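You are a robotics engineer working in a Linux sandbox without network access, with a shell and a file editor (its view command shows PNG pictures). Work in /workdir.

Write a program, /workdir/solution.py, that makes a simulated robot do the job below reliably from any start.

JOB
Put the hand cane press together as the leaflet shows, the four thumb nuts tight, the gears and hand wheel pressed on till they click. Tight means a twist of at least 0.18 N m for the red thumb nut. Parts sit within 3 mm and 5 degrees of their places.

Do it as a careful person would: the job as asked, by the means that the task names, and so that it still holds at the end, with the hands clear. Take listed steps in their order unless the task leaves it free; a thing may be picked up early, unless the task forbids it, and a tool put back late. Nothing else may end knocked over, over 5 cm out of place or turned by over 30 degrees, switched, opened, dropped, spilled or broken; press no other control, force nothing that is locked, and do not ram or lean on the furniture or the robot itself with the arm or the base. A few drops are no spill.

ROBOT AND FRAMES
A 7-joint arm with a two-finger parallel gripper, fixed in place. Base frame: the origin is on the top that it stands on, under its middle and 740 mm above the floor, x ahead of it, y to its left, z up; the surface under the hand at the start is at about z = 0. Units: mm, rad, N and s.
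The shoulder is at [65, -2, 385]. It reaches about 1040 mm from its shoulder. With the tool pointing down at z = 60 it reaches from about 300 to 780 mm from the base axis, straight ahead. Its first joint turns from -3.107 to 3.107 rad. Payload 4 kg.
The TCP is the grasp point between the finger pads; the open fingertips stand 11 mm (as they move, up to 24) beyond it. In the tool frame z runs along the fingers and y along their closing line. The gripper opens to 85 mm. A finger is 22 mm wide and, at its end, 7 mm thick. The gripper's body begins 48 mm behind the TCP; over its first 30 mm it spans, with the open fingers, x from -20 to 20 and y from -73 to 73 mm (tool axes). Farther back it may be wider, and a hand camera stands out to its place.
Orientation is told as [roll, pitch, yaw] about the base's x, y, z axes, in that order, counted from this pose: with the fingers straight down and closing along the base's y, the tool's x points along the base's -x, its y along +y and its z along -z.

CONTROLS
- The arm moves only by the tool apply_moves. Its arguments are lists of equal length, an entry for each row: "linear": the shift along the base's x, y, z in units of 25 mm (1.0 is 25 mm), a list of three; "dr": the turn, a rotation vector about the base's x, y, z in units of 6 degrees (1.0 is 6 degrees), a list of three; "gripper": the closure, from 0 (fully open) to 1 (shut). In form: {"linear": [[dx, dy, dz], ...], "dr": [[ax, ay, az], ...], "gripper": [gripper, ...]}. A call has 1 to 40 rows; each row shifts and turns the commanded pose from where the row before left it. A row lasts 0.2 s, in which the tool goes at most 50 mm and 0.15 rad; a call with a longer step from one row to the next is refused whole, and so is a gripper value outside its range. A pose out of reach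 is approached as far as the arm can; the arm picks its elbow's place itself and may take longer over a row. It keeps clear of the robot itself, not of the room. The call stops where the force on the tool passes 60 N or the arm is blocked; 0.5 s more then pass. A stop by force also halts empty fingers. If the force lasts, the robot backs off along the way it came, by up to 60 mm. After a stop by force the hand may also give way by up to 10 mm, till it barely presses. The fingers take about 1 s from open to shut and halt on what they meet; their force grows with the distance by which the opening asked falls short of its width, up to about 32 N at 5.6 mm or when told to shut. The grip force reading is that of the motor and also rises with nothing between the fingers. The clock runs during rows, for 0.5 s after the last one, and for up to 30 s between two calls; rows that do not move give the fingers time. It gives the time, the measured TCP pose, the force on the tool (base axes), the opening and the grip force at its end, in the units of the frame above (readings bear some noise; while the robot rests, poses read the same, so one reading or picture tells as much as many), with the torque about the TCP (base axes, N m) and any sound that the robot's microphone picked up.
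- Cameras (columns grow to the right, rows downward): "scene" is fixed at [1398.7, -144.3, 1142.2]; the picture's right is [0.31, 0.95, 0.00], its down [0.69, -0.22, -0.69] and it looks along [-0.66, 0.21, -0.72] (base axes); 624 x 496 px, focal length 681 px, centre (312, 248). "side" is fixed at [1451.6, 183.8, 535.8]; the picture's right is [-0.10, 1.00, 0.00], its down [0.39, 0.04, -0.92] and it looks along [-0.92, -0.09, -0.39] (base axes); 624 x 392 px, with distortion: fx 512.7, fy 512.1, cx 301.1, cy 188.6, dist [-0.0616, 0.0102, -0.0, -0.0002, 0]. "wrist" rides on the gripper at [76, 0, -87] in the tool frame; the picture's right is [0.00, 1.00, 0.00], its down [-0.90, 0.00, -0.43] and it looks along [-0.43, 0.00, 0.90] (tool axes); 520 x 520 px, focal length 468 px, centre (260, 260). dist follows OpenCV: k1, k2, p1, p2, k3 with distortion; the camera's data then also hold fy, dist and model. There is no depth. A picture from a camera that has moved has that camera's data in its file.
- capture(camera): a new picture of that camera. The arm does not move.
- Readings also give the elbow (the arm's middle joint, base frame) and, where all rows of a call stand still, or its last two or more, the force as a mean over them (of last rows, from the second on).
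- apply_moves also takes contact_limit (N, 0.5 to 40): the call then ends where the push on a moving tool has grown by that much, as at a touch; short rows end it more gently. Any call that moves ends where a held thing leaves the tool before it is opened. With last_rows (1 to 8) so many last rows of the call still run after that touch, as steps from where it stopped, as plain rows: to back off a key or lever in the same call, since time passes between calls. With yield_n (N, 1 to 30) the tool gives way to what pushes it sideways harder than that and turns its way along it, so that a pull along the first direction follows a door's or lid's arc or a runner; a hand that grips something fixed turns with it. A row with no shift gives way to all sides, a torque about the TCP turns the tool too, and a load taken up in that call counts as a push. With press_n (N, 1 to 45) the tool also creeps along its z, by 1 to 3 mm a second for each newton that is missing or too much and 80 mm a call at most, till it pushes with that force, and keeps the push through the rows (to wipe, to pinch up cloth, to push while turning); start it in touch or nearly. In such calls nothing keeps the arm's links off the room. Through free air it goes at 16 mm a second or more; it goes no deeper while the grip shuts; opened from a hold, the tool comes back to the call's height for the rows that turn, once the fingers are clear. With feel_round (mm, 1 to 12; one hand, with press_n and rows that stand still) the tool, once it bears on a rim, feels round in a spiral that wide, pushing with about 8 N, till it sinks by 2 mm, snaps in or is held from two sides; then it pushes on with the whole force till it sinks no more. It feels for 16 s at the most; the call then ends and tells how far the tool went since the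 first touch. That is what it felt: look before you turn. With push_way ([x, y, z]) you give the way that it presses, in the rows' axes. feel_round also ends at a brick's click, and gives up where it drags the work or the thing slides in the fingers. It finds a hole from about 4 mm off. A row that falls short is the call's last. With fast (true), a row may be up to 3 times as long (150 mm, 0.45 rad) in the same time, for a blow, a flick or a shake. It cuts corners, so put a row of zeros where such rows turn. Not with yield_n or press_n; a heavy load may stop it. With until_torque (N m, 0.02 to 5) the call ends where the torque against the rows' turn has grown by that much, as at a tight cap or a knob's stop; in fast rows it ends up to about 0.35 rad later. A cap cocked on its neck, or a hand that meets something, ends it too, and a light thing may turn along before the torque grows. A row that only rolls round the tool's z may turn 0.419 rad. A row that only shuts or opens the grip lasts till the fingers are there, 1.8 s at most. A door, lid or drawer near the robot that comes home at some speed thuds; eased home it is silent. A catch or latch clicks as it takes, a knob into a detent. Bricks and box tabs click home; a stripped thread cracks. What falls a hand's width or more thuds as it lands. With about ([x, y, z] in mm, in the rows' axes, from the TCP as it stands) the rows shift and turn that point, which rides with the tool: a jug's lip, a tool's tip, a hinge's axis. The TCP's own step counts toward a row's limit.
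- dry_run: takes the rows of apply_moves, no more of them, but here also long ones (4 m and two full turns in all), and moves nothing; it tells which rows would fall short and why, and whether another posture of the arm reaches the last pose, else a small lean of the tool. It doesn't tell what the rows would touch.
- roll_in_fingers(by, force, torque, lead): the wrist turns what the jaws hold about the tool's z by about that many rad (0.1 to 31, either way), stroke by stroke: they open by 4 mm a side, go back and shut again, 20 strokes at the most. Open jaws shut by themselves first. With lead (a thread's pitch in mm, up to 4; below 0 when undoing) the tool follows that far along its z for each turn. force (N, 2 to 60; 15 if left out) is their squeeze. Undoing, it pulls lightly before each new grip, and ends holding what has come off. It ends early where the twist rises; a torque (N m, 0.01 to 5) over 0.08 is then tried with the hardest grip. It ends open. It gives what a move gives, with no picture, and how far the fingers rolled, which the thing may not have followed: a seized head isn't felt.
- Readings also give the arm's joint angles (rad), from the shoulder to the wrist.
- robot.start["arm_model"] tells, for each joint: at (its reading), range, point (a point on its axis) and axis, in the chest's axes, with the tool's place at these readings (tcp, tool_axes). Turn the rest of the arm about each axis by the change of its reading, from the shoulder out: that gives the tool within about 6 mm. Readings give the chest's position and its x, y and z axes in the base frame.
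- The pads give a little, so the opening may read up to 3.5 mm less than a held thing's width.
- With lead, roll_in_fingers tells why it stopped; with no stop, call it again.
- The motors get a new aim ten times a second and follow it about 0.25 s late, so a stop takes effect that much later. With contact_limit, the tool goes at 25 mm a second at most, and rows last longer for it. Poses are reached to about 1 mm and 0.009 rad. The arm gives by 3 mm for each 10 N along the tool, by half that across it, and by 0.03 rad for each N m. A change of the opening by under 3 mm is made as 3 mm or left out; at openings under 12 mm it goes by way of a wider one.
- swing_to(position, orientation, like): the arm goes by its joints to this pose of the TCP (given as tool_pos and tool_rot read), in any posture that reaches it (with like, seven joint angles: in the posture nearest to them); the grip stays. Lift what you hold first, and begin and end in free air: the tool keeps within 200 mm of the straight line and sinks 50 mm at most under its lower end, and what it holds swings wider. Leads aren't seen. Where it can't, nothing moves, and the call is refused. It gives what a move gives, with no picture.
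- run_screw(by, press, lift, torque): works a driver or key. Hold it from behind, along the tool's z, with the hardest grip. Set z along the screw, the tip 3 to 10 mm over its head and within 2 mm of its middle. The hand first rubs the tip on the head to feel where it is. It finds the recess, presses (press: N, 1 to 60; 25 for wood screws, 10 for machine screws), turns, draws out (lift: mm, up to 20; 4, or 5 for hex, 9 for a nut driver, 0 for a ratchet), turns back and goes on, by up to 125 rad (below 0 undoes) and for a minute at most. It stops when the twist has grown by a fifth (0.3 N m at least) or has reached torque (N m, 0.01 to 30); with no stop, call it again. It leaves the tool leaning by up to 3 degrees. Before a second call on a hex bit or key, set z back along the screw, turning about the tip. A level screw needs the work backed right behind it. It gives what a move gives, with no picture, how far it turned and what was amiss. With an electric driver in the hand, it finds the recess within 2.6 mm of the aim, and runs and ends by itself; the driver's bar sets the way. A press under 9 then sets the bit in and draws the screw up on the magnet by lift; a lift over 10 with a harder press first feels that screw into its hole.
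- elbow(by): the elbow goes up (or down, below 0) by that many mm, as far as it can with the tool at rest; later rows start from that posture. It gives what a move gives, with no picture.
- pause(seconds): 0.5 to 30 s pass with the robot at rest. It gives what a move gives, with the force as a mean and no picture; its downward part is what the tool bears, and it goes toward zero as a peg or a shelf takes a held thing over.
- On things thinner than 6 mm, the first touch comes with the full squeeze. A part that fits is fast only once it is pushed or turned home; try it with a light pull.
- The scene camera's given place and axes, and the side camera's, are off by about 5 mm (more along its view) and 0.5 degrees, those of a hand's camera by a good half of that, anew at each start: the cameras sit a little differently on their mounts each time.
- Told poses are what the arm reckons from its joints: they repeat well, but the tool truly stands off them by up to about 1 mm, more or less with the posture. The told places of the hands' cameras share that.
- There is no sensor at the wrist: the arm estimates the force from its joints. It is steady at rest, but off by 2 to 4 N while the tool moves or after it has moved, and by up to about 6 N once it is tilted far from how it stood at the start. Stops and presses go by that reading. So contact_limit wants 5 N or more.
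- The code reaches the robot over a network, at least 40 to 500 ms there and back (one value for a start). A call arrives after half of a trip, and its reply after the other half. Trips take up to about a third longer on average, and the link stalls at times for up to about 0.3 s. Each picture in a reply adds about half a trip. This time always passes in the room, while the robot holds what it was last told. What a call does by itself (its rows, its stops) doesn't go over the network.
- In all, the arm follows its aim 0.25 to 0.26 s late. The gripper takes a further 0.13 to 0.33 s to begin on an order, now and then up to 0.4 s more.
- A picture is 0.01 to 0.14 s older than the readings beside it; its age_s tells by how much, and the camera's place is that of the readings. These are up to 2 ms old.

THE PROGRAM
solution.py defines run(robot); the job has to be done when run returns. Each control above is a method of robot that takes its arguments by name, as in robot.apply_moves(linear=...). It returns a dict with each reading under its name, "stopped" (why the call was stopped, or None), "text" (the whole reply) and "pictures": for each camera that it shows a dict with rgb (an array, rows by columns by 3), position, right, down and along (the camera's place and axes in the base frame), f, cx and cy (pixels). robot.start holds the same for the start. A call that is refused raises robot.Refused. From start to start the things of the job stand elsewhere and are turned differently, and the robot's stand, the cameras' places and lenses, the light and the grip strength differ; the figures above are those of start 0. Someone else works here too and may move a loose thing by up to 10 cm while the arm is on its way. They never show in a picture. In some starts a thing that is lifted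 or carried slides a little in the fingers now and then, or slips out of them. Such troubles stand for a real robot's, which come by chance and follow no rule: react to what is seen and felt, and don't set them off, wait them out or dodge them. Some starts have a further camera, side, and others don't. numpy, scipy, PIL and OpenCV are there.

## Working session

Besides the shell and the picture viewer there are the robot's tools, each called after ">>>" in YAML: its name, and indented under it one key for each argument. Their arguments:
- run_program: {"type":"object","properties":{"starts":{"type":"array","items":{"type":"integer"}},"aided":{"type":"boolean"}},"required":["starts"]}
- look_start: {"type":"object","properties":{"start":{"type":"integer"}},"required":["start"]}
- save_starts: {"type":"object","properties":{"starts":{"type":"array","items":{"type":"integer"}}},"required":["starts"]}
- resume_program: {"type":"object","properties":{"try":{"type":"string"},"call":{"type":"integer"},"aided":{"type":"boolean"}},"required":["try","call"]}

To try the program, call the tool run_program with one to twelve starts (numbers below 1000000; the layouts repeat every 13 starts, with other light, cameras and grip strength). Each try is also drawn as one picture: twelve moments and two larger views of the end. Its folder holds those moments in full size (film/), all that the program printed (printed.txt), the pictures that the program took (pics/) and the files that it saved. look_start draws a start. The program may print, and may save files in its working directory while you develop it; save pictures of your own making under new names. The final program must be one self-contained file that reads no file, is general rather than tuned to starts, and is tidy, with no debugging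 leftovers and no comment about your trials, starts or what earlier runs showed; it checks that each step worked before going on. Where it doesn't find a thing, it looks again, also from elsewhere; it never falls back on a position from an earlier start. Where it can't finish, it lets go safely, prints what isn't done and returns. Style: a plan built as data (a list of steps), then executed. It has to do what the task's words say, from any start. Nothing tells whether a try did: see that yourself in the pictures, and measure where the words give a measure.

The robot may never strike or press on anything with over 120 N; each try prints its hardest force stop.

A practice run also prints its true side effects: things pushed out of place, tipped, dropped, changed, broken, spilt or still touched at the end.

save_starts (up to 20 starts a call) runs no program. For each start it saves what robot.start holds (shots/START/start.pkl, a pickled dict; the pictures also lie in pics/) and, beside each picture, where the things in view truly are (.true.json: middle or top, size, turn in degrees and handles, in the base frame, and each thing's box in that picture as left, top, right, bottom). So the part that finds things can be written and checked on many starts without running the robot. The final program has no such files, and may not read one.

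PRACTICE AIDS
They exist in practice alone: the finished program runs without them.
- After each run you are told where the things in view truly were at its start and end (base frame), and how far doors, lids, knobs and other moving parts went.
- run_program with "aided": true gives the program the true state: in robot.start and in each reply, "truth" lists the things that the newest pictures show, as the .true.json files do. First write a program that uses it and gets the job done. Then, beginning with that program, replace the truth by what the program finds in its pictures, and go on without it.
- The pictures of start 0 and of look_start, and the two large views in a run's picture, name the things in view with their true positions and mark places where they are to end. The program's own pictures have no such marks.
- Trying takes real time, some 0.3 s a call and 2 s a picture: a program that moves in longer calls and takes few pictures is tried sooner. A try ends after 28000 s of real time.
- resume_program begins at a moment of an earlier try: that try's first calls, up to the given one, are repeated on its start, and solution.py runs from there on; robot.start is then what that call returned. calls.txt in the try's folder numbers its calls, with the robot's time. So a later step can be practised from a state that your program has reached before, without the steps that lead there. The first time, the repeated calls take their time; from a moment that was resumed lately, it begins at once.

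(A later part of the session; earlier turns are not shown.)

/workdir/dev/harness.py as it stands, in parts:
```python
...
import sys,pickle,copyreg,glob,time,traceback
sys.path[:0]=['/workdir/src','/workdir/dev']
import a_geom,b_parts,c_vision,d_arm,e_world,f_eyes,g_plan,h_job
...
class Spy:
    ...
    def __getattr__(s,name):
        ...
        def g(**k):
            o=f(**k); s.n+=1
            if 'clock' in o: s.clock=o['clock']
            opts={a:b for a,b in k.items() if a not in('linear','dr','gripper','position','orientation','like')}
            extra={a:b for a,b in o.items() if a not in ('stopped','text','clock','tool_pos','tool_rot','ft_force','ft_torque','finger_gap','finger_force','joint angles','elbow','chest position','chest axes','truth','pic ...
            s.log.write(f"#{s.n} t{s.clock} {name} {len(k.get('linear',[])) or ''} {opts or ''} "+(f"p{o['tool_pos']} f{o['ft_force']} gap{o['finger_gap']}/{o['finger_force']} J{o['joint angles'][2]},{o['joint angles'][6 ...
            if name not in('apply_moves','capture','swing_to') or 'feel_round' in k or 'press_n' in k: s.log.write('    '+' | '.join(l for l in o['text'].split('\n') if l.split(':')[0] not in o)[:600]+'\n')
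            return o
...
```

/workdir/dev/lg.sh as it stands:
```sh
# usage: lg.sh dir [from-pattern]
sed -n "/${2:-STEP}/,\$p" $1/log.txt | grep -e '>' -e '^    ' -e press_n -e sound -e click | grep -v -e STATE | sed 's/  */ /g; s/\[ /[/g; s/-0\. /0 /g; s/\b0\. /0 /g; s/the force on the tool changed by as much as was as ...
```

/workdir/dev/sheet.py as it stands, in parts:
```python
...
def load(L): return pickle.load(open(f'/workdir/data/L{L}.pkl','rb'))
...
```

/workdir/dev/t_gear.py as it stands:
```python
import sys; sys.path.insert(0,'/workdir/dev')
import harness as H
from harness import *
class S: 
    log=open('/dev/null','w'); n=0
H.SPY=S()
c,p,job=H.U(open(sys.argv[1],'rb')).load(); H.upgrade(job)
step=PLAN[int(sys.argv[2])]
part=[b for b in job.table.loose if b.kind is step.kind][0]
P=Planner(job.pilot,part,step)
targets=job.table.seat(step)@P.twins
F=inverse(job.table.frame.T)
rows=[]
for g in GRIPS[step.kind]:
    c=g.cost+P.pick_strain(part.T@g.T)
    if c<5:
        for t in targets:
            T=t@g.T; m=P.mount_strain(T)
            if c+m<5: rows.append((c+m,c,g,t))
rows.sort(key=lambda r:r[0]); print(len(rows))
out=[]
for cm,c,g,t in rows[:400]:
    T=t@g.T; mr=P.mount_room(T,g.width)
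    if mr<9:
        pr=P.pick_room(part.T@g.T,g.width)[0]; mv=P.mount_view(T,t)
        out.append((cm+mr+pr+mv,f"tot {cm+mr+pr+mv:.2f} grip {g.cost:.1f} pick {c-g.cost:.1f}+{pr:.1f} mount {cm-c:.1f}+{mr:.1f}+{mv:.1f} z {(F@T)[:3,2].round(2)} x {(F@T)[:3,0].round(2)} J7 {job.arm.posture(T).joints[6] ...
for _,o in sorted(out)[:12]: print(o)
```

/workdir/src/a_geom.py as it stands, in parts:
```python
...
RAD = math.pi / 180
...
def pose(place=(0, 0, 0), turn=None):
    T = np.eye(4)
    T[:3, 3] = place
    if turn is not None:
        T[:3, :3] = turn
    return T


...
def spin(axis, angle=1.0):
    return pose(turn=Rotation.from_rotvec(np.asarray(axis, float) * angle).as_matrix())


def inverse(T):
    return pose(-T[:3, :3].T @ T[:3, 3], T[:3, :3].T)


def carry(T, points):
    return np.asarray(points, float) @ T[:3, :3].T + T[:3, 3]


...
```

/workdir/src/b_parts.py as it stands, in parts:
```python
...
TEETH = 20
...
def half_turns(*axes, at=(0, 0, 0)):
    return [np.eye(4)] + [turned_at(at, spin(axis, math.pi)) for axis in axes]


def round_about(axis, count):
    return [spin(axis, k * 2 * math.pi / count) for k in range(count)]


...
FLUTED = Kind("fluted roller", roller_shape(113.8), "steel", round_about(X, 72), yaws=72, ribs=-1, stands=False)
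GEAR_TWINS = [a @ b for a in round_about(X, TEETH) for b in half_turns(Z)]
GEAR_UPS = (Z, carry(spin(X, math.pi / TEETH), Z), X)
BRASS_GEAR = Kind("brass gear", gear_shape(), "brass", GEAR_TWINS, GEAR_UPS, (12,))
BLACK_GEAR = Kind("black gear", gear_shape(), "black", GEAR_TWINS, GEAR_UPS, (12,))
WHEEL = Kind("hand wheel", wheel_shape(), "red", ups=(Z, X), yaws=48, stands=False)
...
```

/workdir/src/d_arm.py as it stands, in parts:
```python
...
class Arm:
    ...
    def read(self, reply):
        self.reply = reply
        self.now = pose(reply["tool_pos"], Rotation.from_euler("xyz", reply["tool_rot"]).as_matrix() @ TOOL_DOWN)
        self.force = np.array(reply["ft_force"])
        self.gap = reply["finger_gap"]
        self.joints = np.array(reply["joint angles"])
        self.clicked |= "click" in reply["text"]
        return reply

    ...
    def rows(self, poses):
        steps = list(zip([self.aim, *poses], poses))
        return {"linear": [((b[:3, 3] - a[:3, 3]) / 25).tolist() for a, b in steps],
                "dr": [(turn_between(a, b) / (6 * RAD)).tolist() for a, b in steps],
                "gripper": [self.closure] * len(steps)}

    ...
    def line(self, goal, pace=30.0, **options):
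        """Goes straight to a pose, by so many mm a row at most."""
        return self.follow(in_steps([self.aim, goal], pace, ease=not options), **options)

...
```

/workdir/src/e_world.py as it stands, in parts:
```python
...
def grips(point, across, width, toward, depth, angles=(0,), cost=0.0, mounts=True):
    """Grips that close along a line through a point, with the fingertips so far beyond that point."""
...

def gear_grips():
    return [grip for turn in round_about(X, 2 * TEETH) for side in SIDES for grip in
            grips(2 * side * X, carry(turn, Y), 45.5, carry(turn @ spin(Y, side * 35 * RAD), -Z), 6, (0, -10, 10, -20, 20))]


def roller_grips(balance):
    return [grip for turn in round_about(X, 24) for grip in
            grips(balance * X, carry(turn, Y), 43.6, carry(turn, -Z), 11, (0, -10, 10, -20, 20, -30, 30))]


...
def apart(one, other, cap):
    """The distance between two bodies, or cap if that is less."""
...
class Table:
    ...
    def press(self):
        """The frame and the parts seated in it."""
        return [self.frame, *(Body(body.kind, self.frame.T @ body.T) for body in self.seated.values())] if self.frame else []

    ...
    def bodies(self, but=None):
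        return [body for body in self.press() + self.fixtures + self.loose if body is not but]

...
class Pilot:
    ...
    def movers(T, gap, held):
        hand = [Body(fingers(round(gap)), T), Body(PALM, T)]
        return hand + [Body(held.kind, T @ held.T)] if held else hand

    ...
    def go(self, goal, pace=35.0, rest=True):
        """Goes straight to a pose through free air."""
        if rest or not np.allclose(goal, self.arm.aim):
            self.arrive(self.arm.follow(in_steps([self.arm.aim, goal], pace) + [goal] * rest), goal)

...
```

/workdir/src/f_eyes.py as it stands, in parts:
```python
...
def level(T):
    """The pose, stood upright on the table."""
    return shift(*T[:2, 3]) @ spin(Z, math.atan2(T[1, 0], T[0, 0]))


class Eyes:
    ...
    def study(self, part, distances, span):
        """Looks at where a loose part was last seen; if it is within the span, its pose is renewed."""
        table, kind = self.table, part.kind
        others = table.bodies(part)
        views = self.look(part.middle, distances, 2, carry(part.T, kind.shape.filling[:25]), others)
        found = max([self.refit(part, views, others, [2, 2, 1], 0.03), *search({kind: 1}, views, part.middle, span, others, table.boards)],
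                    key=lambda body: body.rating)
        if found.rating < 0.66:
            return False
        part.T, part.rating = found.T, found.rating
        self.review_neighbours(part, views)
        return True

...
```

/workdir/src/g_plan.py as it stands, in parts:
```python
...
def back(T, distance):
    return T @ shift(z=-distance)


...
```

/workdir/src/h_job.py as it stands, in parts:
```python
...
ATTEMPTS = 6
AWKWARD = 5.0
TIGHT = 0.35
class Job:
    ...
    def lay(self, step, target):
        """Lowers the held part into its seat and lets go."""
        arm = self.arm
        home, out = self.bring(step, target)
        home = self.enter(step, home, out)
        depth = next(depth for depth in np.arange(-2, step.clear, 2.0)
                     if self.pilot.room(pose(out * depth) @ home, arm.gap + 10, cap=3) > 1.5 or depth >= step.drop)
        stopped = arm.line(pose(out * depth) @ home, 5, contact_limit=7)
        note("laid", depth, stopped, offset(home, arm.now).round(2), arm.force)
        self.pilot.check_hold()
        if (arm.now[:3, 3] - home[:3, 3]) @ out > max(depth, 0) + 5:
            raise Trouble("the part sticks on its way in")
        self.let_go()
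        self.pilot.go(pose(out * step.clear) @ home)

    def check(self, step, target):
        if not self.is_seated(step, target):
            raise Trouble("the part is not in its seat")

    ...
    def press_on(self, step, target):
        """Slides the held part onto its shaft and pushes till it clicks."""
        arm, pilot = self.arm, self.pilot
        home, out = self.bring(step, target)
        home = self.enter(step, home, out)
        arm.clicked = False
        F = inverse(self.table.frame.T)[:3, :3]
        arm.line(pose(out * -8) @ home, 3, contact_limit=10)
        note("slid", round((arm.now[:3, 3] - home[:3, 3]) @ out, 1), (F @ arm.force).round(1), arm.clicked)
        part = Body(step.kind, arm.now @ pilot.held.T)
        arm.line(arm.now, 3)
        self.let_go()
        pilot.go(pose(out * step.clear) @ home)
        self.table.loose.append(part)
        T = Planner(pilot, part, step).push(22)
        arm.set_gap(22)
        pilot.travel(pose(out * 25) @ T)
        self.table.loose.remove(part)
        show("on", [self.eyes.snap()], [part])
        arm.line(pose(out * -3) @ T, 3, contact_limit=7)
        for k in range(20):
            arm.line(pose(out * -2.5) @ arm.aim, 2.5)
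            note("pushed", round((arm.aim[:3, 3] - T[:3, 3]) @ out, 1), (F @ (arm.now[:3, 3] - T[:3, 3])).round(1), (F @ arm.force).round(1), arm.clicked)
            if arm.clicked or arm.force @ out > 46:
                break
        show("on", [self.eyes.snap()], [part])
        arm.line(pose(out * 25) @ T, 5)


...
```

```bash
cd /workdir; bash dev/lg.sh runs/025_start9 entry 250; grep -i -e sound -e click -e heard runs/025_start9/log.txt | cut -c1-300
```

```text
 > entry [0.29 0.28 -0.25 0 0 0 ]
 > entered None 3.8 lead 12
 > slid -2.5 [2.7 -0.4 -1.9] False
 > pushed -5.5 [-0.8 -1.3 0.6] [8.8 0.8 -1.7] False
 > pushed -8.0 [-1. -1.3 0.7] [11.6 1. -3. ] False
 > pushed -10.5 [-1.3 -1.5 0.7] [14.7 1. -3.9] False
 > pushed -13.0 [-1.5 -1.7 1.2] [19. 2.8 -4.9] False
 > pushed -15.5 [-1.6 -1.9 1.5] [21.3 3.3 -5.1] False
 > pushed -18.0 [-1.7 -2.1 1.8] [24.7 3.8 -6.3] False
 > pushed -20.5 [-2.1 -2.4 2.4] [27.7 3.4 -7.4] False
 > pushed -23.0 [-2.3 -2.5 2.6] [29.1 3.1 -8.3] False
 > pushed -25.5 [-2.5 -2.5 2.7] [30.2 1.6 -8.1] False
 > pushed -28.0 [-2.6 -2. 2.8] [31.2 0.7 -6.5] False
 > pushed -30.5 [-2.9 -1.6 2.6] [32. -0.1 -6.1] False
 > pushed -33.0 [-2.9 -1.4 2.6] [32.8 -1.3 -5.8] False
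 > pushed -35.5 [-3. -1.4 2.7] [33.8 -1.9 -5.7] False
 > pushed -38.0 [-3.1 -1.3 2.7] [34.9 -3.3 -5.5] False
 > pushed -3.0 [-3. -0.4 3.4] [1.9 1.3 -0.6] False
 > pushed -5.5 [-3.1 -1.1 3.3] [4.9 2.3 -0.8] False
 > pushed -8.0 [-3.2 -1.4 3.4] [8.1 2.3 -2. ] False
 > pushed -10.5 [-3.4 -2.1 3.4] [13. 3.3 -1.9] False
 > pushed -13.0 [-3.6 -2.2 3.5] [15.4 3.4 -2.6] False
 > pushed -15.5 [-3.8 -2.2 3.8] [18.7 3.6 -3.7] False
 > register 0.95 [-0.473 -0.048 -0.233 0 0.001 -0.002]
 > check 0.99 [-2.3 -0.4 -0.3] [0.2 0.5 -0.2]
 > STEP black gear
 > search [('black gear', 1.02, [771.9, 155.7, 31.1, -9.2, 0.1, 45.2])] 0.6s
 > search ('NONE', ['hand wheel']) 1.0s
 > choice 2.16 inf
 > pick 64 0.8 [0.18 0.18 -0.97] [-0.26 0 -0.97]
 > hover 1.02 [-0.18 0.01 -0.15 0 0 0 ]
 > gripped 44.8 45.5 [-0.18 -0.46 -0.41 0 0 0 ]
 > sight 1.0 [-0.34 -0.58 -0.25 0.02 0 0 ] 1.06 [0.471 0.486 -0.331 -0.001 0.001 -0.001]
 > sight 1.0 [-0.4 0.39 0.22 0 0 0 ] 0.97 [0.53 0.243 0.02 -0.001 0 -0.001]
 > entry [0.17 0.29 0.06 0 -0.01 0 ]
 > entered None 25.5 lead 33
 > slid -1.7 [0.8 1.8 -2.8] False
 > pushed -5.5 [-1.8 -0.7 0.6] [9.2 1.5 -0.8] False
 > pushed -8.0 [-2.3 -0.7 0.8] [12.4 1.6 -2.8] False
 > pushed -10.5 [-2.5 -0.7 1. ] [16.4 2.1 -4.6] False
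 > pushed -13.0 [-2.6 -0.8 1.1] [19.4 2.9 -5.2] False
 > pushed -15.5 [-2.9 -0.9 1.6] [23. 3.6 -6.3] False
 > pushed -18.0 [-3.1 -0.9 1.8] [25.5 3.6 -6.2] False
 > pushed -20.5 [-3.1 -1. 2. ] [28. 4.2 -6.4] False
 > pushed -23.0 [-3.5 -1.2 2. ] [29.8 4. -7. ] False
 > pushed -25.5 [-3.7 -1.3 2.2] [30.3 3.5 -7.2] False
 > pushed -28.0 [-3.8 -1.3 2.4] [30. 2.6 -7.4] False
 > pushed -30.5 [-3.8 -1.2 2.7] [30.8 1.5 -7.1] False
 > pushed -33.0 [-4. -1.1 2.8] [30.7 0.2 -6.7] False
 > pushed -35.5 [-4.1 -0.9 2.7] [31.7 -1. -6.2] False
 > pushed -38.0 [-4.3 -0.8 2.7] [32.6 -1.4 -6. ] False
 > pushed -4.2 [-4.2 -0.2 3. ] [2.8 0.1 -0.4] False
 > pushed -6.7 [-4.2 -0.5 3. ] [5.8 0.2 -1. ] False
 > pushed -9.2 [-4.5 -1.1 3.2] [10. 0.8 -2.8] False
 > pushed -11.7 [-4.6 -1.5 3.3] [12.9 1.8 -4.3] False
 > pushed -14.2 [-4.7 -1.6 3.6] [16.3 1.7 -5.2] False
 > pushed -16.7 [-5. -1.7 3.6] [19.2 2.1 -5.5] False
 > register 0.92 [0.13 -0.355 -0.02 -0.001 -0.002 0 ]
 > check 0.88 [-2.3 -0.7 -0.8] [-0.8 -0.3 -0.1]
 > STEP hand wheel
 > search [('hand wheel', 1.07, [891.2, 211.9, 65.4, -0.0, 0.2, 45.1])] 1.5s
 > choice 2.46 inf
 > pick 33 1.1 [0.5 0.5 -0.71] [0.71 0 -0.71]
 > hover 0.9 [-0.22 0.23 0.56 0 -0.01 0 ]
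 > gripped 15.2 14.8 [0.75 0.39 -0.86 0 0 0 ]
 > sight 0.94 [2.96 0.45 0.62 0 -0.03 0 ] 0.0 [0 0 0 0 0 0.]
 > sight 0.98 [-0.09 -0.32 -0.43 0 0 0 ] 0.0 [0.732 -0.001 -0.021 0 0 -0.001]
 > entry [0.45 0.36 0.19 0 0 0 ]
 > entered None 13.1 lead 21
 > slid -3.9 [8.2 1.5 -1. ] False
 > pushed -1.0 [1.3 0.6 0.2] [4.2 1.3 -2.1] False
 > pushed -3.5 [1.1 0.4 0.3] [8.2 2.6 -3.3] False
 > pushed -6.0 [0.9 0.2 0.6] [13.9 4.1 -4.1] False
 > pushed -8.5 [0.8 0.2 0.7] [17.9 5.4 -5. ] False
 > pushed -11.0 [0.6 0.2 0.9] [20.8 6.3 -6.8] False
 > pushed -13.5 [0.4 0.1 1.1] [24. 6.8 -7.6] False
 > pushed -16.0 [0.2 -0.3 1.5] [27.1 7.4 -8.4] False
 > pushed -18.4 [0.1 -0.3 1.7] [27.8 6.2 -8.4] False
 > pushed -20.9 [-0.1 -0.3 1.7] [28.8 5.5 -7.5] False
 > pushed -23.4 [-0.3 -0.3 1.7] [29.7 4.7 -7.3] False
 > pushed -25.9 [-0.4 -0.3 1.8] [30.2 3.8 -6.9] False
 > pushed -28.4 [-0.6 0 1.8] [30.3 3.4 -6.5] False
 > pushed -30.9 [-0.7 0.3 1.7] [30.9 1.8 -6.8] False
 > pushed -33.4 [-0.7 0.6 1.5] [31.9 0.2 -6.5] False
 > pushed -35.9 [-0.9 1. 1.6] [32.5 -1. -6.5] False
 > pushed -0.8 [-0.8 1.6 1.5] [1.5 1.8 -2. ] False
 > pushed -3.3 [-0.8 1.1 1.8] [4.5 1.4 -1.5] False
 > pushed -5.8 [-1.1 0.8 1.9] [8.5 1.5 -2.9] False
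 > pushed -8.3 [-1.4 0.4 2.1] [12.3 2.7 -3.1] False
 > pushed -10.8 [-1.5 0.4 2.2] [15.7 3.3 -4.1] False
 > register 0.95 [-0.005 -0.274 0.238 -0.001 -0.001 -0.002]
 > check 0.97 [-1.3 -1.1 -0.1] [1.5 0 -0.2]
#161 t2519.2 apply_moves 10 {'contact_limit': 7} p[672.2, -60.1, 151.8] f[1.8, -0.3, -1.9] gap22.4/0.3 J-0.009,-0.546 stopped in row 10: the force on the tool changed by as much as was asked; the commanded pose now lies on the row's line, as far along as the tool got {'heard': 'snap', 'stops so far'
```

```bash
cd /workdir && cat > dev/t_gfaces.py <<'E'
import sys; sys.path.insert(0,'/workdir/dev')
import harness as H
from harness import *
import json
ims=[]
def crop(fn,P,r=34):
    j=json.load(open(fn.replace('.png','.json'))); im=cv2.imread(fn)
    R=np.c_[j['right'],j['down'],j['along']]; q=(np.array(P)-j['position'])@R
    if q[2]<50: return None
    u,v=q[:2]/q[2]*j['f']+(j['cx'],j['cy']); s=r*j['f']/q[2]
    if not(20<u<500 and 20<v<500) or q[2]>330: return None
    M=np.array([[200/s,0,200-u*200/s],[0,200/s,200-v*200/s]])
    o=cv2.warpAffine(im,M,(400,400),flags=cv2.INTER_CUBIC); o=np.uint8(255*(o/255.)**0.7)
    side=(np.array(j['position'])-P)@np.array([.707,.707,0])
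    cv2.putText(o,f'{fn[-13:-10]} side {side:.0f}',(5,15),0,.5,(0,255,255)); return o
for fn in sorted(glob.glob('runs/025_start9/pics/*wrist.png')):
    k=int(fn[-13:-10]) if fn[-14]=='/' else int(fn[-14:-10])
    for P in ((733,117,31),(771.8,155.7,31)):
        o=crop(fn,P)
        if o is not None and k<900: ims.append(o)
print(len(ims)); ims=ims[:12]
while len(ims)%4: ims.append(ims[0]*0)
cv2.imwrite('v/a.png',np.vstack([np.hstack(ims[i:i+4]) for i in range(0,len(ims),4)]))
E
python3 dev/t_gfaces.py; grep -n -B3 -A1 heard runs/025_start9/log.txt | cut -c1-420
```

```text
13
240-#158 t2515.1 swing_to   p[689.1, -76.4, 175.5] f[1.6, -0.6, -1.1] gap22.4/0.0 J-0.007,-0.534  {'stops so far': 2}
241-#159 t2516.3 apply_moves 3  p[689.0, -76.7, 151.8] f[-0.4, 1.2, -0.1] gap22.4/0.2 J-0.007,-0.531  {'stops so far': 2}
242-#160 t2516.3 capture  {'camera': 'wrist'} 
243:#161 t2519.2 apply_moves 10 {'contact_limit': 7} p[672.2, -60.1, 151.8] f[1.8, -0.3, -1.9] gap22.4/0.3 J-0.009,-0.546 stopped in row 10: the force on the tool changed by as much as was asked; the commanded pose now lies on the row's line, as far along as the tool got {'heard': 'snap', 'stops so far': 2, 'stopped in row 10': "the force on the tool changed by as much as was asked; the commanded pose now lies on the
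244-#162 t2520.4 apply_moves 3  p[672.0, -60.1, 151.9] f[4.0, -1.8, -2.1] gap22.4/0.2 J-0.009,-0.548  {'stops so far': 2}
```

View /workdir/v/a.png

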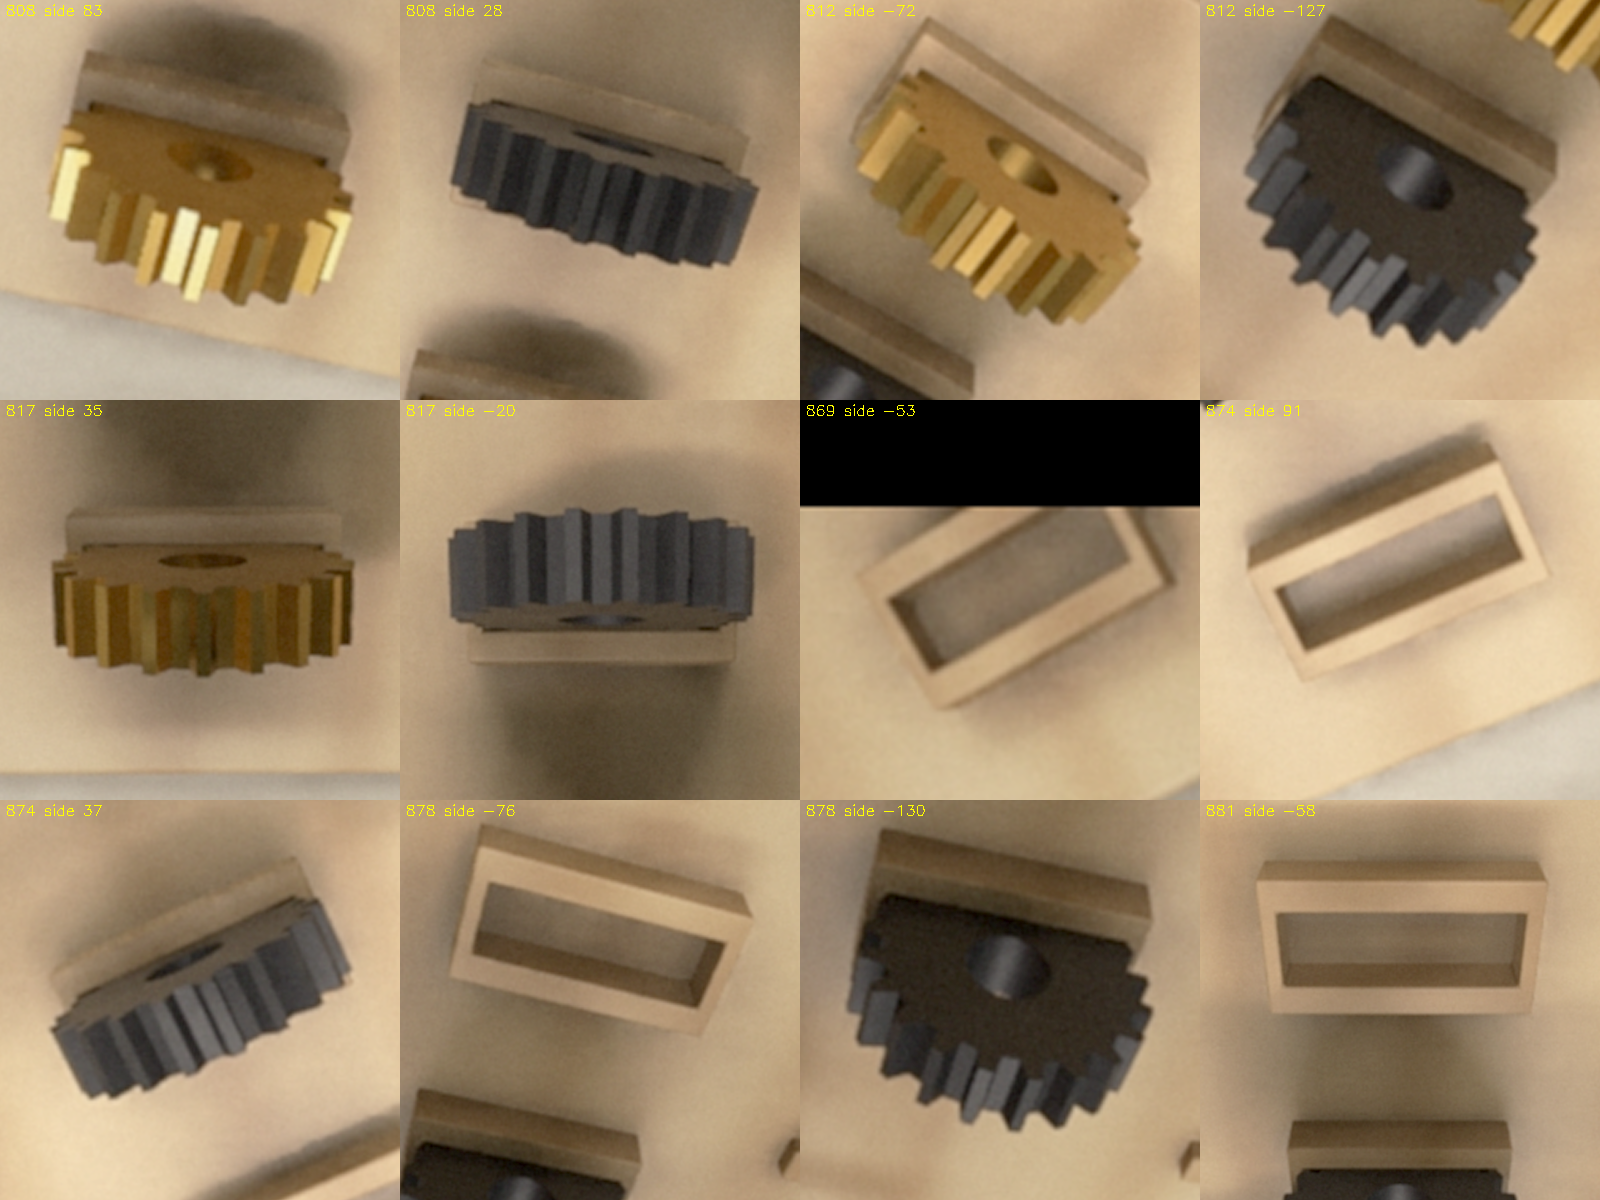

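```bash
cd /workdir && python3 - <<'E'
p='src/d_arm.py'; s=open(p).read()
s=s.replace('''self.clicked |= "click" in reply["text"]''','''self.clicked |= any(sound in str(reply.get("heard")) for sound in ("snap", "click"))''')
open(p,'w').write(s)
p='src/b_parts.py'; s=open(p).read()
s=s.replace("GEAR_TWINS = [a @ b for a in round_about(X, TEETH) for b in half_turns(Z)]","GEAR_TWINS = round_about(X, TEETH)")
open(p,'w').write(s)
p='src/f_eyes.py'; s=open(p).read()
s=s.replace('''        part.T, part.rating = found.T, found.rating
''','''        if kind in (BRASS_GEAR, BLACK_GEAR):
            wheel = [b for b in table.loose if b.kind is WHEEL][0]
            found.T = max((found.T @ turn for turn in half_turns(Z)), key=lambda T: T[:3, 0] @ wheel.T[:3, 0])
        part.T, part.rating = found.T, found.rating
''')
open(p,'w').write(s)
p='src/h_job.py'; s=open(p).read()
s=s.replace("arm.line(pose(out * -8) @ home, 3, contact_limit=10)","arm.line(pose(out * -16) @ home, 3, contact_limit=16)")
s=s.replace('''        pilot.go(pose(out * step.clear) @ home)
        self.table.loose.append(part)
''','''        pilot.go(pose(out * step.clear) @ home)
        if arm.clicked:
            return
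        self.table.loose.append(part)
''')
s=s.replace("for k in range(20):","for k in range(6):")
open(p,'w').write(s)
E
cat > dev/t_gear2.py <<'E'
exec(open('dev/t_gear.py').read().replace("P=Planner","wheel=[b for b in job.table.loose if b.kind is WHEEL][0]; part.T=max((part.T@t for t in half_turns(Z)),key=lambda T:T[:3,0]@wheel.T[:3,0])\nP=Planner").replace('<5','<9').replace(':400',':900'))
E
python3 dev/t_gear2.py runs/020_start9/state_206_16.pkl 16 | head -8
python3 - <<'E'
import sys; sys.path.insert(0,'/workdir/dev')
from harness import *
for L in range(13):
    try: f=pickle.load(open(f'/workdir/data/found{L}.pkl','rb'))
    except Exception as e: print(L,e); continue
    if L==0: print(type(f), f if not isinstance(f,(list,tuple,dict)) else (list(f)[:3] if not isinstance(f,dict) else list(f.keys())))
E
```

```text
258
tot inf grip 0.8 pick 1.6+inf mount 0.6+0.2+3.0 z [-0.26 -0.   -0.97] x [-0.97  0.    0.26] J7 2.6 2.7
tot inf grip 0.8 pick 1.6+inf mount 2.2+2.2+3.0 z [-0.26  0.3  -0.92] x [-0.97 -0.08  0.25] J7 3.0 2.7
tot inf grip 0.8 pick 2.0+inf mount 1.3+0.4+3.0 z [-0.26  0.15 -0.95] x [-0.97 -0.04  0.26] J7 2.8 2.8
tot inf grip 0.8 pick 2.0+inf mount 1.3+0.4+3.0 z [-0.26 -0.15 -0.95] x [-0.97  0.04  0.26] J7 2.5 2.8
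tot inf grip 0.8 pick 2.6+inf mount 0.6+0.2+3.0 z [-0.26 -0.   -0.97] x [-0.97  0.    0.26] J7 2.6 3.0
tot inf grip 0.8 pick 2.6+inf mount 2.2+2.2+3.0 z [-0.26  0.3  -0.92] x [-0.97 -0.08  0.25] J7 3.0 3.0
tot inf grip 0.8 pick 2.8+inf mount 0.6+0.2+3.0 z [-0.26 -0.   -0.97] x [-0.97  0.    0.26] J7 2.6 -2.9
<class 'tuple'> [[('frame', array([[ -0.28464094,   0.9586339 ,   0.00075848, 498.63198775],
       [ -0.958634  ,  -0.28464131,   0.00042954, 236.43310525],
       [  0.00062767,  -0.00060484,   0.99999962,  -0.00101589],
       [  0.        ,   0.        ,   0.        ,   1.        ]])), ('hand wheel', array([[ -0.70730248,  -0.70691093,  -0.00038671, 247.37910723],
       [  0.7069036 ,  -0.70729745,   0.0041977 , 501.52811211],
       [ -0.00324092,   0.00269568,   0.99999111,  65.22148329],
       [  0.        ,   0.        ,   0.        ,   1.        ]])), ('pulp sieve', array([[ -0.7072352 ,  -0.70697808,   0.00060832, 560.85269498],
       [  0.70697767,  -0.70723545,  -0.00076532, -38.82909398],
       [  0.00097129,  -0.00011119,   0.99999952,   8.38567235],
       [  0.        ,   0.        ,   0.        ,   1.        ]])), ('juice pan', array([[   0.4373728 ,   -0.89901808,   -0.02171465,  710.19262191],
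       [   0.89900314,    0.43770996,   -0.01425981, -161.32303532],
       [   0.02232455,   -0.01328468,    0.99966251,    6.36539793],
       [   0.        ,    0.        ,    0.        ,    1.        ]])), ('fluted roller', array([[ -0.70835815,  -0.70585291,  -0.0006374 , 181.55475011],
       [  0.70585266,  -0.70835844,   0.00059264, 285.10533905],
       [ -0.00086983,  -0.00003011,   0.99999962,  29.13065803],
       [  0.        ,   0.        ,   0.        ,   1.        ]])), ('grooved roller', array([[ -0.70814716,  -0.70606429,  -0.00090639, 234.48960336],
       [  0.70606402,  -0.70814771,   0.00064788, 338.12462321],
       [ -0.0010993 ,  -0.00018118,   0.99999938,  29.49592542],
       [  0.        ,   0.        ,   0.        ,   1.        ]])), ('yoke', array([[  0.65756798,  -0.75339474,   0.00084628, 709.60887585],
       [  0.7533836 ,   0.6575512 ,  -0.00628993, 178.44282487],
       [  0.00418233,   0.00477363,   0.99997986,  -0.18711239],
       [  0.        ,   0.        ,   0.        ,   1.        ]])), ('yoke', array([[ -0.7091804 ,  -0.70502066,   0.00300489, 680.13111271],
       [  0.70501107,  -0.70918658,  -0.00371328,  67.94910431],
       [  0.00474897,  -0.0005149 ,   0.99998859,   8.28042307],
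       [  0.        ,   0.        ,   0.        ,   1.        ]])), ('bronze bearing', array([[ -0.32635811,  -0.93089567,  -0.16408421, 610.1378894 ],
       [  0.87111486,  -0.36358464,   0.33009863, 117.54132895],
       [ -0.36694589,  -0.03520583,   0.92957585,   5.72293153],
       [  0.        ,   0.        ,   0.        ,   1.        ]])), ('bronze bearing', array([[ -0.70763034,  -0.70658276,   0.00031625, 770.73692705],
       [  0.70657876,  -0.70762771,  -0.00307946, -72.01129806],
       [  0.00239968,  -0.00195566,   0.99999521,   7.8488809 ],
       [  0.        ,   0.        ,   0.        ,   1.        ]])), ('brass gear', array([[ -0.69920335,  -0.71490718,   0.00473247, 342.98719124],
       [  0.71491795,  -0.69920775,   0.00092617, 342.3531535 ],
       [  0.00264685,   0.00403091,   0.99998837,  31.81459858],
       [  0.        ,   0.        ,   0.        ,   1.        ]])), ('black pressure bearing', array([[ -0.70804806,  -0.70615973,   0.00252727, 693.48679349],
       [  0.70615753,  -0.7080524 ,  -0.00182979,   5.60910883],
       [  0.00308156,   0.00048907,   0.99999513,   6.57840605],
       [  0.        ,   0.        ,   0.        ,   1.        ]])), ('black pressure bearing', array([[  0.85614627,  -0.5167327 ,  -0.00093743, 763.71164081],
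       [  0.51671675,   0.85613166,  -0.00651047,  75.9802136 ],
       [  0.00416674,   0.00508953,   0.99997837,   7.20925516],
       [  0.        ,   0.        ,   0.        ,   1.        ]])), ('black gear', array([[ -0.7043773 ,  -0.70148166,  -0.10851771, 304.06358929],
       [  0.70981352,  -0.69518723,  -0.11348779, 381.29682259],
       [  0.00416948,  -0.15696555,   0.98759528,  31.43260891],
       [  0.        ,   0.        ,   0.        ,   1.        ]])), ('thumb nut', array([[  0.99875374,  -0.04980437,  -0.00324006, 255.88569606],
       [  0.04985419,   0.99859901,   0.01773632, 415.71980423],
       [  0.00235218,  -0.01787575,   0.99983745,   7.46219397],
       [  0.        ,   0.        ,   0.        ,   1.        ]])), ('thumb nut', array([[  0.99995737,  -0.0015483 ,   0.00910243, 411.44833852],
       [  0.00159125,   0.99998763,  -0.00471349, 375.17896759],
       [ -0.00909502,   0.00472777,   0.99994746,   7.54792343],
       [  0.        ,   0.        ,   0.        ,   1.        ]])), ('thumb nut', array([[  0.99990862,   0.00275996,   0.01323348, 373.47933104],
       [ -0.0027886 ,   0.99999381,   0.00214607, 470.47270948],
       [ -0.01322748,  -0.00218278,   0.99991013,   7.72685188],
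       [  0.        ,   0.        ,   0.        ,   1.        ]])), ('thumb nut', array([[ -0.35104316,   0.79296313,   0.49797407, 342.38512046],
       [ -0.61207523,  -0.59679464,   0.51884493, 526.62264753],
       [  0.70861316,  -0.12266063,   0.69485377,   9.59988733],
       [  0.        ,   0.        ,   0.        ,   1.        ]])), ('white spacer bearing', array([[ -0.70766613,  -0.70654698,   0.00010891, 731.42324223],
       [  0.7065467 ,  -0.7076657 ,   0.00101111, -33.37962116],
       [ -0.00063732,   0.00079248,   0.99999948,   8.92889117],
       [  0.        ,   0.        ,   0.        ,   1.        ]])), ('white spacer bearing', array([[ -0.70736589,  -0.70684758,   0.00003786, 784.60997406],
       [  0.7068473 ,  -0.70736566,  -0.00084792,  19.83177477],
       [  0.00062613,  -0.00057302,   0.99999964,   8.47668967],
       [  0.        ,   0.        ,   0.        ,   1.        ]]))], [array([[ -0.70802386,  -0.70618814,  -0.00072399, 286.45526761],
       [  0.70618815,  -0.70802416,   0.00028574, 411.33760484],
       [ -0.00071439,  -0.00030896,   0.9999997 ,  -0.9875966 ],
       [  0.        ,   0.        ,   0.        ,   1.        ]]), array([[ -0.70744619,  -0.70676709,   0.0004135 , 668.85150586],
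       [  0.70676718,  -0.70744621,   0.00012435, -26.38053999],
       [  0.00020465,   0.00038022,   0.99999991,  -1.18795379],
       [  0.        ,   0.        ,   0.        ,   1.        ]])]]
11 [Errno 2] No such file or directory: '/workdir/data/found11.pkl'
```

```bash
cd /workdir && cat >> dev/t_gear2.py <<'E'
for cm,c,g,t in rows[:2]:
    T=part.T@g.T; print(g.T[:3].round(2).tolist())
    for d in (0,25,40):
      for gap in (45,53):
        for m in job.pilot.movers(back(T,d),gap,None):
            print(d,gap,[(b.kind.name,round(apart(m,b,8),1)) for b in job.table.bodies(part)+job.table.boards if apart(m,b,8)<8],end=' ')
        print()
E
python3 dev/t_gear2.py runs/020_start9/state_206_16.pkl 16 | tail -14; python3 - <<'E'
import sys; sys.path.insert(0,'/workdir/dev')
from harness import *
for L in range(13):
    try: f=dict((n,T) for n,T in pickle.load(open(f'/workdir/data/found{L}.pkl','rb'))[0])
    except Exception as e: continue
    W=f['hand wheel']; yaw=lambda T:round(math.atan2(T[1,0],T[0,0])/RAD)
    loc=lambda n:(inverse(level(W))@f[n])[:2,3].round().tolist()
    print(L,'frame',f['frame'][:2,3].round(),yaw(f['frame']),'wheel',W[:2,3].round(),yaw(W),'brass',loc('brass gear'),'black',loc('black gear'),'rollers',yaw(f['grooved roller'])-yaw(W),yaw(f['fluted roller'])-yaw(W),loc('grooved roller'),loc('frame'))
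E
```

```text
[[-0.82, 0.0, 0.57, -11.25], [0.09, 0.99, 0.13, -2.07], [-0.57, 0.16, -0.81, 13.05]]
0 45 [('gear rack', np.float64(-1.7))] 0 45 [('frame', np.float64(-13.6)), ('bronze bearing', np.float64(-1.1)), ('grooved roller', np.float64(-1.2)), ('white spacer bearing', np.float64(-13.4)), ('fluted roller', np.float64(-13.8)), ('black pressure bearing', np.float64(-13.4)), ('yoke', np.float64(-18.9)), ('thumb nut', np.float64(-24.8))] 
0 53 [('gear rack', np.float64(0.7))] 0 53 [('frame', np.float64(-13.6)), ('bronze bearing', np.float64(-1.1)), ('grooved roller', np.float64(-1.2)), ('white spacer bearing', np.float64(-13.4)), ('fluted roller', np.float64(-13.8)), ('black pressure bearing', np.float64(-13.4)), ('yoke', np.float64(-18.9)), ('thumb nut', np.float64(-24.8))] 
25 45 [] 25 45 [('frame', np.float64(-13.6)), ('bronze bearing', np.float64(0.7)), ('grooved roller', np.float64(-8.8)), ('white spacer bearing', np.float64(-11.2)), ('fluted roller', np.float64(-13.1)), ('black pressure bearing', np.float64(-13.5)), ('yoke', np.float64(-18.9)), ('thumb nut', np.float64(-24.8))] 
25 53 [] 25 53 [('frame', np.float64(-13.6)), ('bronze bearing', np.float64(0.7)), ('grooved roller', np.float64(-8.8)), ('white spacer bearing', np.float64(-11.2)), ('fluted roller', np.float64(-13.1)), ('black pressure bearing', np.float64(-13.5)), ('yoke', np.float64(-18.9)), ('thumb nut', np.float64(-24.8))] 
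40 45 [] 40 45 [('frame', np.float64(-13.6)), ('bronze bearing', np.float64(7.4)), ('grooved roller', np.float64(-3.8)), ('white spacer bearing', np.float64(-12.5)), ('fluted roller', np.float64(-8.3)), ('black pressure bearing', np.float64(-13.3)), ('yoke', np.float64(-18.9)), ('thumb nut', np.float64(-24.8)), ('thumb nut', np.float64(4.7))] 
40 53 [] 40 53 [('frame', np.float64(-13.6)), ('bronze bearing', np.float64(7.4)), ('grooved roller', np.float64(-3.8)), ('white spacer bearing', np.float64(-12.5)), ('fluted roller', np.float64(-8.3)), ('black pressure bearing', np.float64(-13.3)), ('yoke', np.float64(-18.9)), ('thumb nut', np.float64(-24.8)), ('thumb nut', np.float64(4.7))] 
[[0.82, 0.0, 0.57, -11.25], [-0.09, -0.99, 0.13, -2.07], [0.57, -0.16, -0.81, 13.05]]
0 45 [('gear rack', np.float64(-1.7))] 0 45 [('frame', np.float64(-13.6)), ('black pressure bearing', np.float64(5.0)), ('yoke', np.float64(-18.9)), ('thumb nut', np.float64(-24.8))] 
0 53 [('gear rack', np.float64(0.7))] 0 53 [('frame', np.float64(-13.6)), ('black pressure bearing', np.float64(5.0)), ('yoke', np.float64(-18.9)), ('thumb nut', np.float64(-24.8))] 
25 45 [] 25 45 [('frame', np.float64(-13.6)), ('black pressure bearing', np.float64(5.0)), ('yoke', np.float64(-18.9)), ('thumb nut', np.float64(-24.8))] 
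25 53 [] 25 53 [('frame', np.float64(-13.6)), ('black pressure bearing', np.float64(5.0)), ('yoke', np.float64(-18.9)), ('thumb nut', np.float64(-24.8))] 
40 45 [] 40 45 [('frame', np.float64(-13.6)), ('white spacer bearing', np.float64(6.0)), ('fluted roller', np.float64(4.6)), ('black pressure bearing', np.float64(1.4)), ('yoke', np.float64(-18.9)), ('thumb nut', np.float64(-24.8))] 
40 53 [] 40 53 [('frame', np.float64(-13.6)), ('white spacer bearing', np.float64(6.0)), ('fluted roller', np.float64(4.6)), ('black pressure bearing', np.float64(1.4)), ('yoke', np.float64(-18.9)), ('thumb nut', np.float64(-24.8))] 
0 frame [499. 236.] -107 wheel [247. 502.] 135 brass [-180.0, 45.0] black [-125.0, 45.0] rollers 0 0 [-106.0, 125.0] [-365.0, 10.0]
1 frame [ 338. -289.] 112 wheel [ 729. -366.] 1 brass [-180.0, 45.0] black [-125.0, 45.0] rollers 0 0 [-105.0, 125.0] [-389.0, 85.0]
2 frame [575. -85.] -42 wheel [889. 143.] 45 brass [-179.0, 45.0] black [-125.0, 45.0] rollers 0 0 [-105.0, 125.0] [-383.0, 62.0]
3 frame [506.  -0.] -56 wheel [891. 213.] 45 brass [-180.0, 45.0] black [-125.0, 45.0] rollers 0 0 [-105.0, 125.0] [-423.0, 122.0]
4 frame [578. -54.] -129 wheel [856. 178.] 45 brass [-179.0, 45.0] black [-125.0, 45.0] rollers 0 0 [-105.0, 125.0] [-360.0, 33.0]
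5 frame [416. 415.] -175 wheel [430. 780.] 90 brass [-180.0, 45.0] black [-125.0, 45.0] rollers 0 0 [-105.0, 125.0] [-365.0, 13.0]
6 frame [418. 372.] -177 wheel [482. 730.] 90 brass [-180.0, 45.0] black [-125.0, 45.0] rollers 0 0 [-106.0, 125.0] [-358.0, 63.0]
7 frame [490.  -9.] 89 wheel [856. 178.] 45 brass [-180.0, 45.0] black [-125.0, 45.0] rollers 0 0 [-106.0, 125.0] [-391.0, 128.0]
8 frame [421. 400.] 15 wheel [417. 783.] 96 brass [-181.0, 45.0] black [-125.0, 45.0] rollers 0 0 [-106.0, 125.0] [-382.0, 37.0]
9 frame [579.  26.] -41 wheel [892. 215.] 45 brass [-180.0, 46.0] black [-125.0, 46.0] rollers 0 0 [-106.0, 125.0] [-355.0, 88.0]
10 frame [ 410. -361.] -169 wheel [ 780. -430.] 0 brass [-180.0, 45.0] black [-125.0, 45.0] rollers 0 0 [-105.0, 125.0] [-371.0, 69.0]
12 frame [511.  83.] -123 wheel [822. 284.] 45 brass [-180.0, 46.0] black [-125.0, 45.0] rollers 0 0 [-106.0, 125.0] [-362.0, 78.0]
```

```bash
cd /workdir && sed -i 's/for cm,c,g,t in rows\[:2\]:/for cm,c,g,t in [r for r in rows if P.mount_room(r[3]@r[2].T,r[2].width)<9][:1]:/' dev/t_gear2.py; python3 dev/t_gear2.py runs/020_start9/state_206_16.pkl 16 | tail -7 | sed 's/np.float64//g' | cut -c1-300
```

```text
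[[-0.97, 0.0, -0.26, 6.18], [0.21, 0.59, -0.78, 12.61], [0.15, -0.81, -0.57, 9.16]]
0 45 [('roller chocks', (0.3)), ('gear rack', (-3.7)), ('board', (-3.9))] 0 45 [] 
0 53 [('roller chocks', (-0.6)), ('gear rack', (-6.4)), ('board', (-4.0))] 0 53 [] 
25 45 [('roller chocks', (7.6)), ('gear rack', (5.5))] 25 45 [] 
25 53 [('roller chocks', (5.3)), ('gear rack', (6.8)), ('board', (7.2))] 25 53 [] 
40 45 [] 40 45 [] 
40 53 [] 40 53 [] 
```

```bash
cd /workdir && python3 - <<'E'
p='src/e_world.py'; s=open(p).read()
a=s.index("def gear_grips"); b=s.index("def roller_grips")
s=s[:a]+'''def gear_grips():
    """Grips across the teeth; the nearer to upright the tool is, the farther out it has to be to clear the press."""
    return [grip for turn in round_about(X, 2 * TEETH) for lean, aside in ((0, 10.5), (5, 8), (10, 5), (15, 2), (25, 2), (35, 2)) for grip in
            grips(aside * X, carry(turn, Y), 45.5, carry(turn @ spin(Y, lean * RAD), -Z), 5, cost=aside / 6)]


'''+s[b:]
open(p,'w').write(s)
E
sed -i '/^for cm,c,g,t in \[r/,$d' dev/t_gear2.py;  python3 dev/t_gear2.py runs/020_start9/state_206_16.pkl 16 | head -5;  python3 dev/t_gear2.py runs/020_start9/state_206_16.pkl 17 | head -5
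```

```text
284
tot 7.62 grip 1.8 pick 0.2+0.0 mount 0.1+2.5+3.0 z [ 0.  0. -1.] x [-1. -0.  0.] J7 2.5 -2.5
tot 8.43 grip 1.3 pick 1.6+0.0 mount 0.3+2.2+3.0 z [-0.09  0.   -1.  ] x [-1.   -0.    0.09] J7 2.6 -2.6
tot 10.11 grip 0.8 pick 2.0+0.6 mount 1.2+2.5+3.0 z [-0.17  0.15 -0.97] x [-0.98 -0.03  0.17] J7 2.8 -2.7
tot inf grip 0.3 pick 1.6+inf mount 0.6+0.2+3.0 z [-0.26 -0.   -0.97] x [-0.97  0.    0.26] J7 2.6 2.7
166
tot 5.30 grip 1.8 pick 1.2+0.4 mount 0.0+2.0+0.0 z [ 0.  0. -1.] x [1. 0. 0.] J7 -0.7 0.4
tot 5.75 grip 1.8 pick 1.2+0.4 mount 0.1+2.4+0.0 z [-0.    0.31 -0.95] x [1. 0. 0.] J7 -0.2 0.4
tot 6.03 grip 1.8 pick 1.2+0.4 mount 0.4+2.4+0.0 z [-0.    0.59 -0.81] x [1. 0. 0.] J7 0.6 0.4
tot 6.07 grip 1.8 pick 1.2+0.4 mount 0.8+2.0+0.0 z [-0.    0.81 -0.59] x [1. 0. 0.] J7 1.1 0.4
```

```bash
cd /workdir && sed -i 's/^AWKWARD = 5.0/AWKWARD = 10.0/' src/h_job.py; echo -n "hand wheel" > dev/stop.txt
```

```text
(no output)
```

>>> resume_program:
  try: "020_start9"
  call: 740

```text
start 9: the program ran to its end; ended at 2397 s after 76 calls; force stops 0; side effects: none; picture: runs/026_start9/film.png
truly, at the start (base frame, mm): green cane press frame middle [578.0, 24.0, 95.0], turned -41.0 degrees; steel juice pan middle [228.0, -271.0, 19.0], turned 117.0 degrees; pulp sieve middle [355.0, -109.0, 19.0], turned 46.0 degrees; bronze bearing middle [332.0, -354.0, 18.0], turned 129.0 degrees; white spacer bearing middle [522.0, -161.0, 27.0], turned 138.0 degrees; black pressure bearing middle [347.0, -219.0, 27.0], turned -35.0 degrees; green yoke middle [413.0, -160.0, 14.0], turned 135.0 degrees; bronze bearing middle [379.0, -372.0, 18.0], turned 46.0 degrees; white spacer bearing middle [417.0, -333.0, 31.0], turned 46.0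 degrees; black pressure bearing middle [455.0, -293.0, 27.0], turned 46.0 degrees; green yoke middle [540.0, -263.0, 14.0], turned -129.0 degrees; grooved short roller middle [734.0, 232.0, 30.0], turned 134.0 degrees; fluted long roller middle [688.0, 292.0, 30.0], turned 136.0 degrees; red thumb nut middle [773.0, 36.0, 16.0], turned 171.0 degrees; red thumb nut middle [846.0, 56.0, 16.0], turned -115.0 degrees; red thumb nut middle [944.0, 134.0, 11.0], turned -70.0 degrees
truly, at the end (base frame, mm): green cane press frame middle [578.0, 24.0, 95.0], turned -41.0 degrees; steel juice pan middle [577.0, 23.0, 28.0], turned -42.0 degrees; pulp sieve middle [577.0, 23.0, 44.0], turned 138.0 degrees; bronze bearing middle [626.0, -18.0, 75.0], turned -42.0 degrees; white spacer bearing middle [530.0, 67.0, 108.0], turned -42.0 degrees; black pressure bearing middle [530.0, 66.0, 150.0], turned 138.0 degrees; green yoke middle [530.0, 66.0, 174.0], turned -41.0 degrees; bronze bearing middle [530.0, 67.0, 75.0], turned -42.0 degrees; white spacer bearing middle [626.0, -19.0, 108.0], turned 138.0 degrees; black pressure bearing middle [626.0, -19.0, 150.0], turned -42.0 degrees; green yoke middle [626.0, -19.0, 174.0], turned 139.0 degrees; grooved short roller middle [582.0, 20.0, 84.0], turned -136.0 degrees; fluted long roller middle [590.0, 13.0, 130.0], turned -135.0 degrees; red thumb nut middle [644.0, 2.0, 187.0], turned -158.0 degrees; red thumb nut middle [548.0, 87.0, 187.0], turned 91.0 degrees; red thumb nut middle [512.0, 46.0, 187.0], turned -147.0 degrees
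resumed 025_start9/state_001_16.pkl
cpu 16
```

```bash
cd /workdir; bash dev/lg.sh runs/026_start9 STEP 250; grep -i -e heard runs/026_start9/log.txt | cut -c1-120
```

```text
 > STEP brass gear
 > search [('brass gear', 1.02, [733.0, 117.0, 31.0, 0.1, -0.1, -134.9])] 1.9s
 > search ('NONE', ['hand wheel']) 0.0s
 > choice 7.64 inf
 > pick 64 1.8 [0 0 -1.] [0 0 -1.]
 > hover 1.06 [-0.13 -0.35 0.06 0 0 0 ]
 > gripped 44.8 45.5 [-0.14 0.27 -0.32 0 0 0 ]
 > sight 0.0 [0 0 0 0 0 0.] 0.0 [0 0 0 0 0 0.]
 > sight 0.0 [0 0 0 0 0 0.] 0.0 [-0.101 -0.271 -0.302 -0.001 0.001 -0.002]
 > entry [0.04 -0.44 -0.04 0 0 0 ]
 > entered None 4.2 lead 12
 > slid -2.7 [1.7 1.1 -3.5] True
 > register 0.94 [-0.31 -0.004 -0.243 0 0 -0.002]
 > check 0.94 [-2. -0.9 0.2] [0.1 -0.4 -0.4]
 > STEP black gear
 > search [('black gear', 1.02, [771.7, 155.8, 30.9, -8.8, -0.1, -134.9])] 0.9s
 > search ('NONE', ['hand wheel']) 1.2s
 > choice 5.36 inf
 > pick 64 1.8 [0.11 -0.11 -0.99] [0 -0.16 -0.99]
 > hover 1.03 [0.11 0.31 0.27 0 0 0 ]
 > gripped 45.6 45.5 [-0.33 0.45 -0.91 0 0 0 ]
 > sight 1.0 [0.35 0.12 -0.88 -0.02 0 0 ] 0.92 [-0.507 0.329 -0.195 0 0.001 -0.001]
 > sight 0.98 [0.79 -0.01 0.36 -0.01 0 0 ] 0.99 [-0.211 0.57 -0.289 0 0.001 -0.004]
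 > entry [0.43 -0.01 -0.21 0 0 0 ]
 > entered None 24.9 lead 33
 > slid -1.7 [2.9 1.8 -1.3] True
 > register 0.93 [0.414 -0.108 0.029 -0.001 -0.003 0 ]
 > check 0.89 [-2. -0.9 -0.3] [-0.5 0.3 -0.4]
#27 t2296.9 apply_moves 7 {'contact_limit': 16} p[649.1, -39.4, 102.6] f[2.0, -0.3, -3.5] gap44.8/37.2 J-0.035,2.457 sto
#66 t2382.1 apply_moves 14 {'contact_limit': 16} p[649.8, -37.2, 149.6] f[3.4, -0.6, -1.3] gap45.2/36.2 J0.01,-0.764 sto
```

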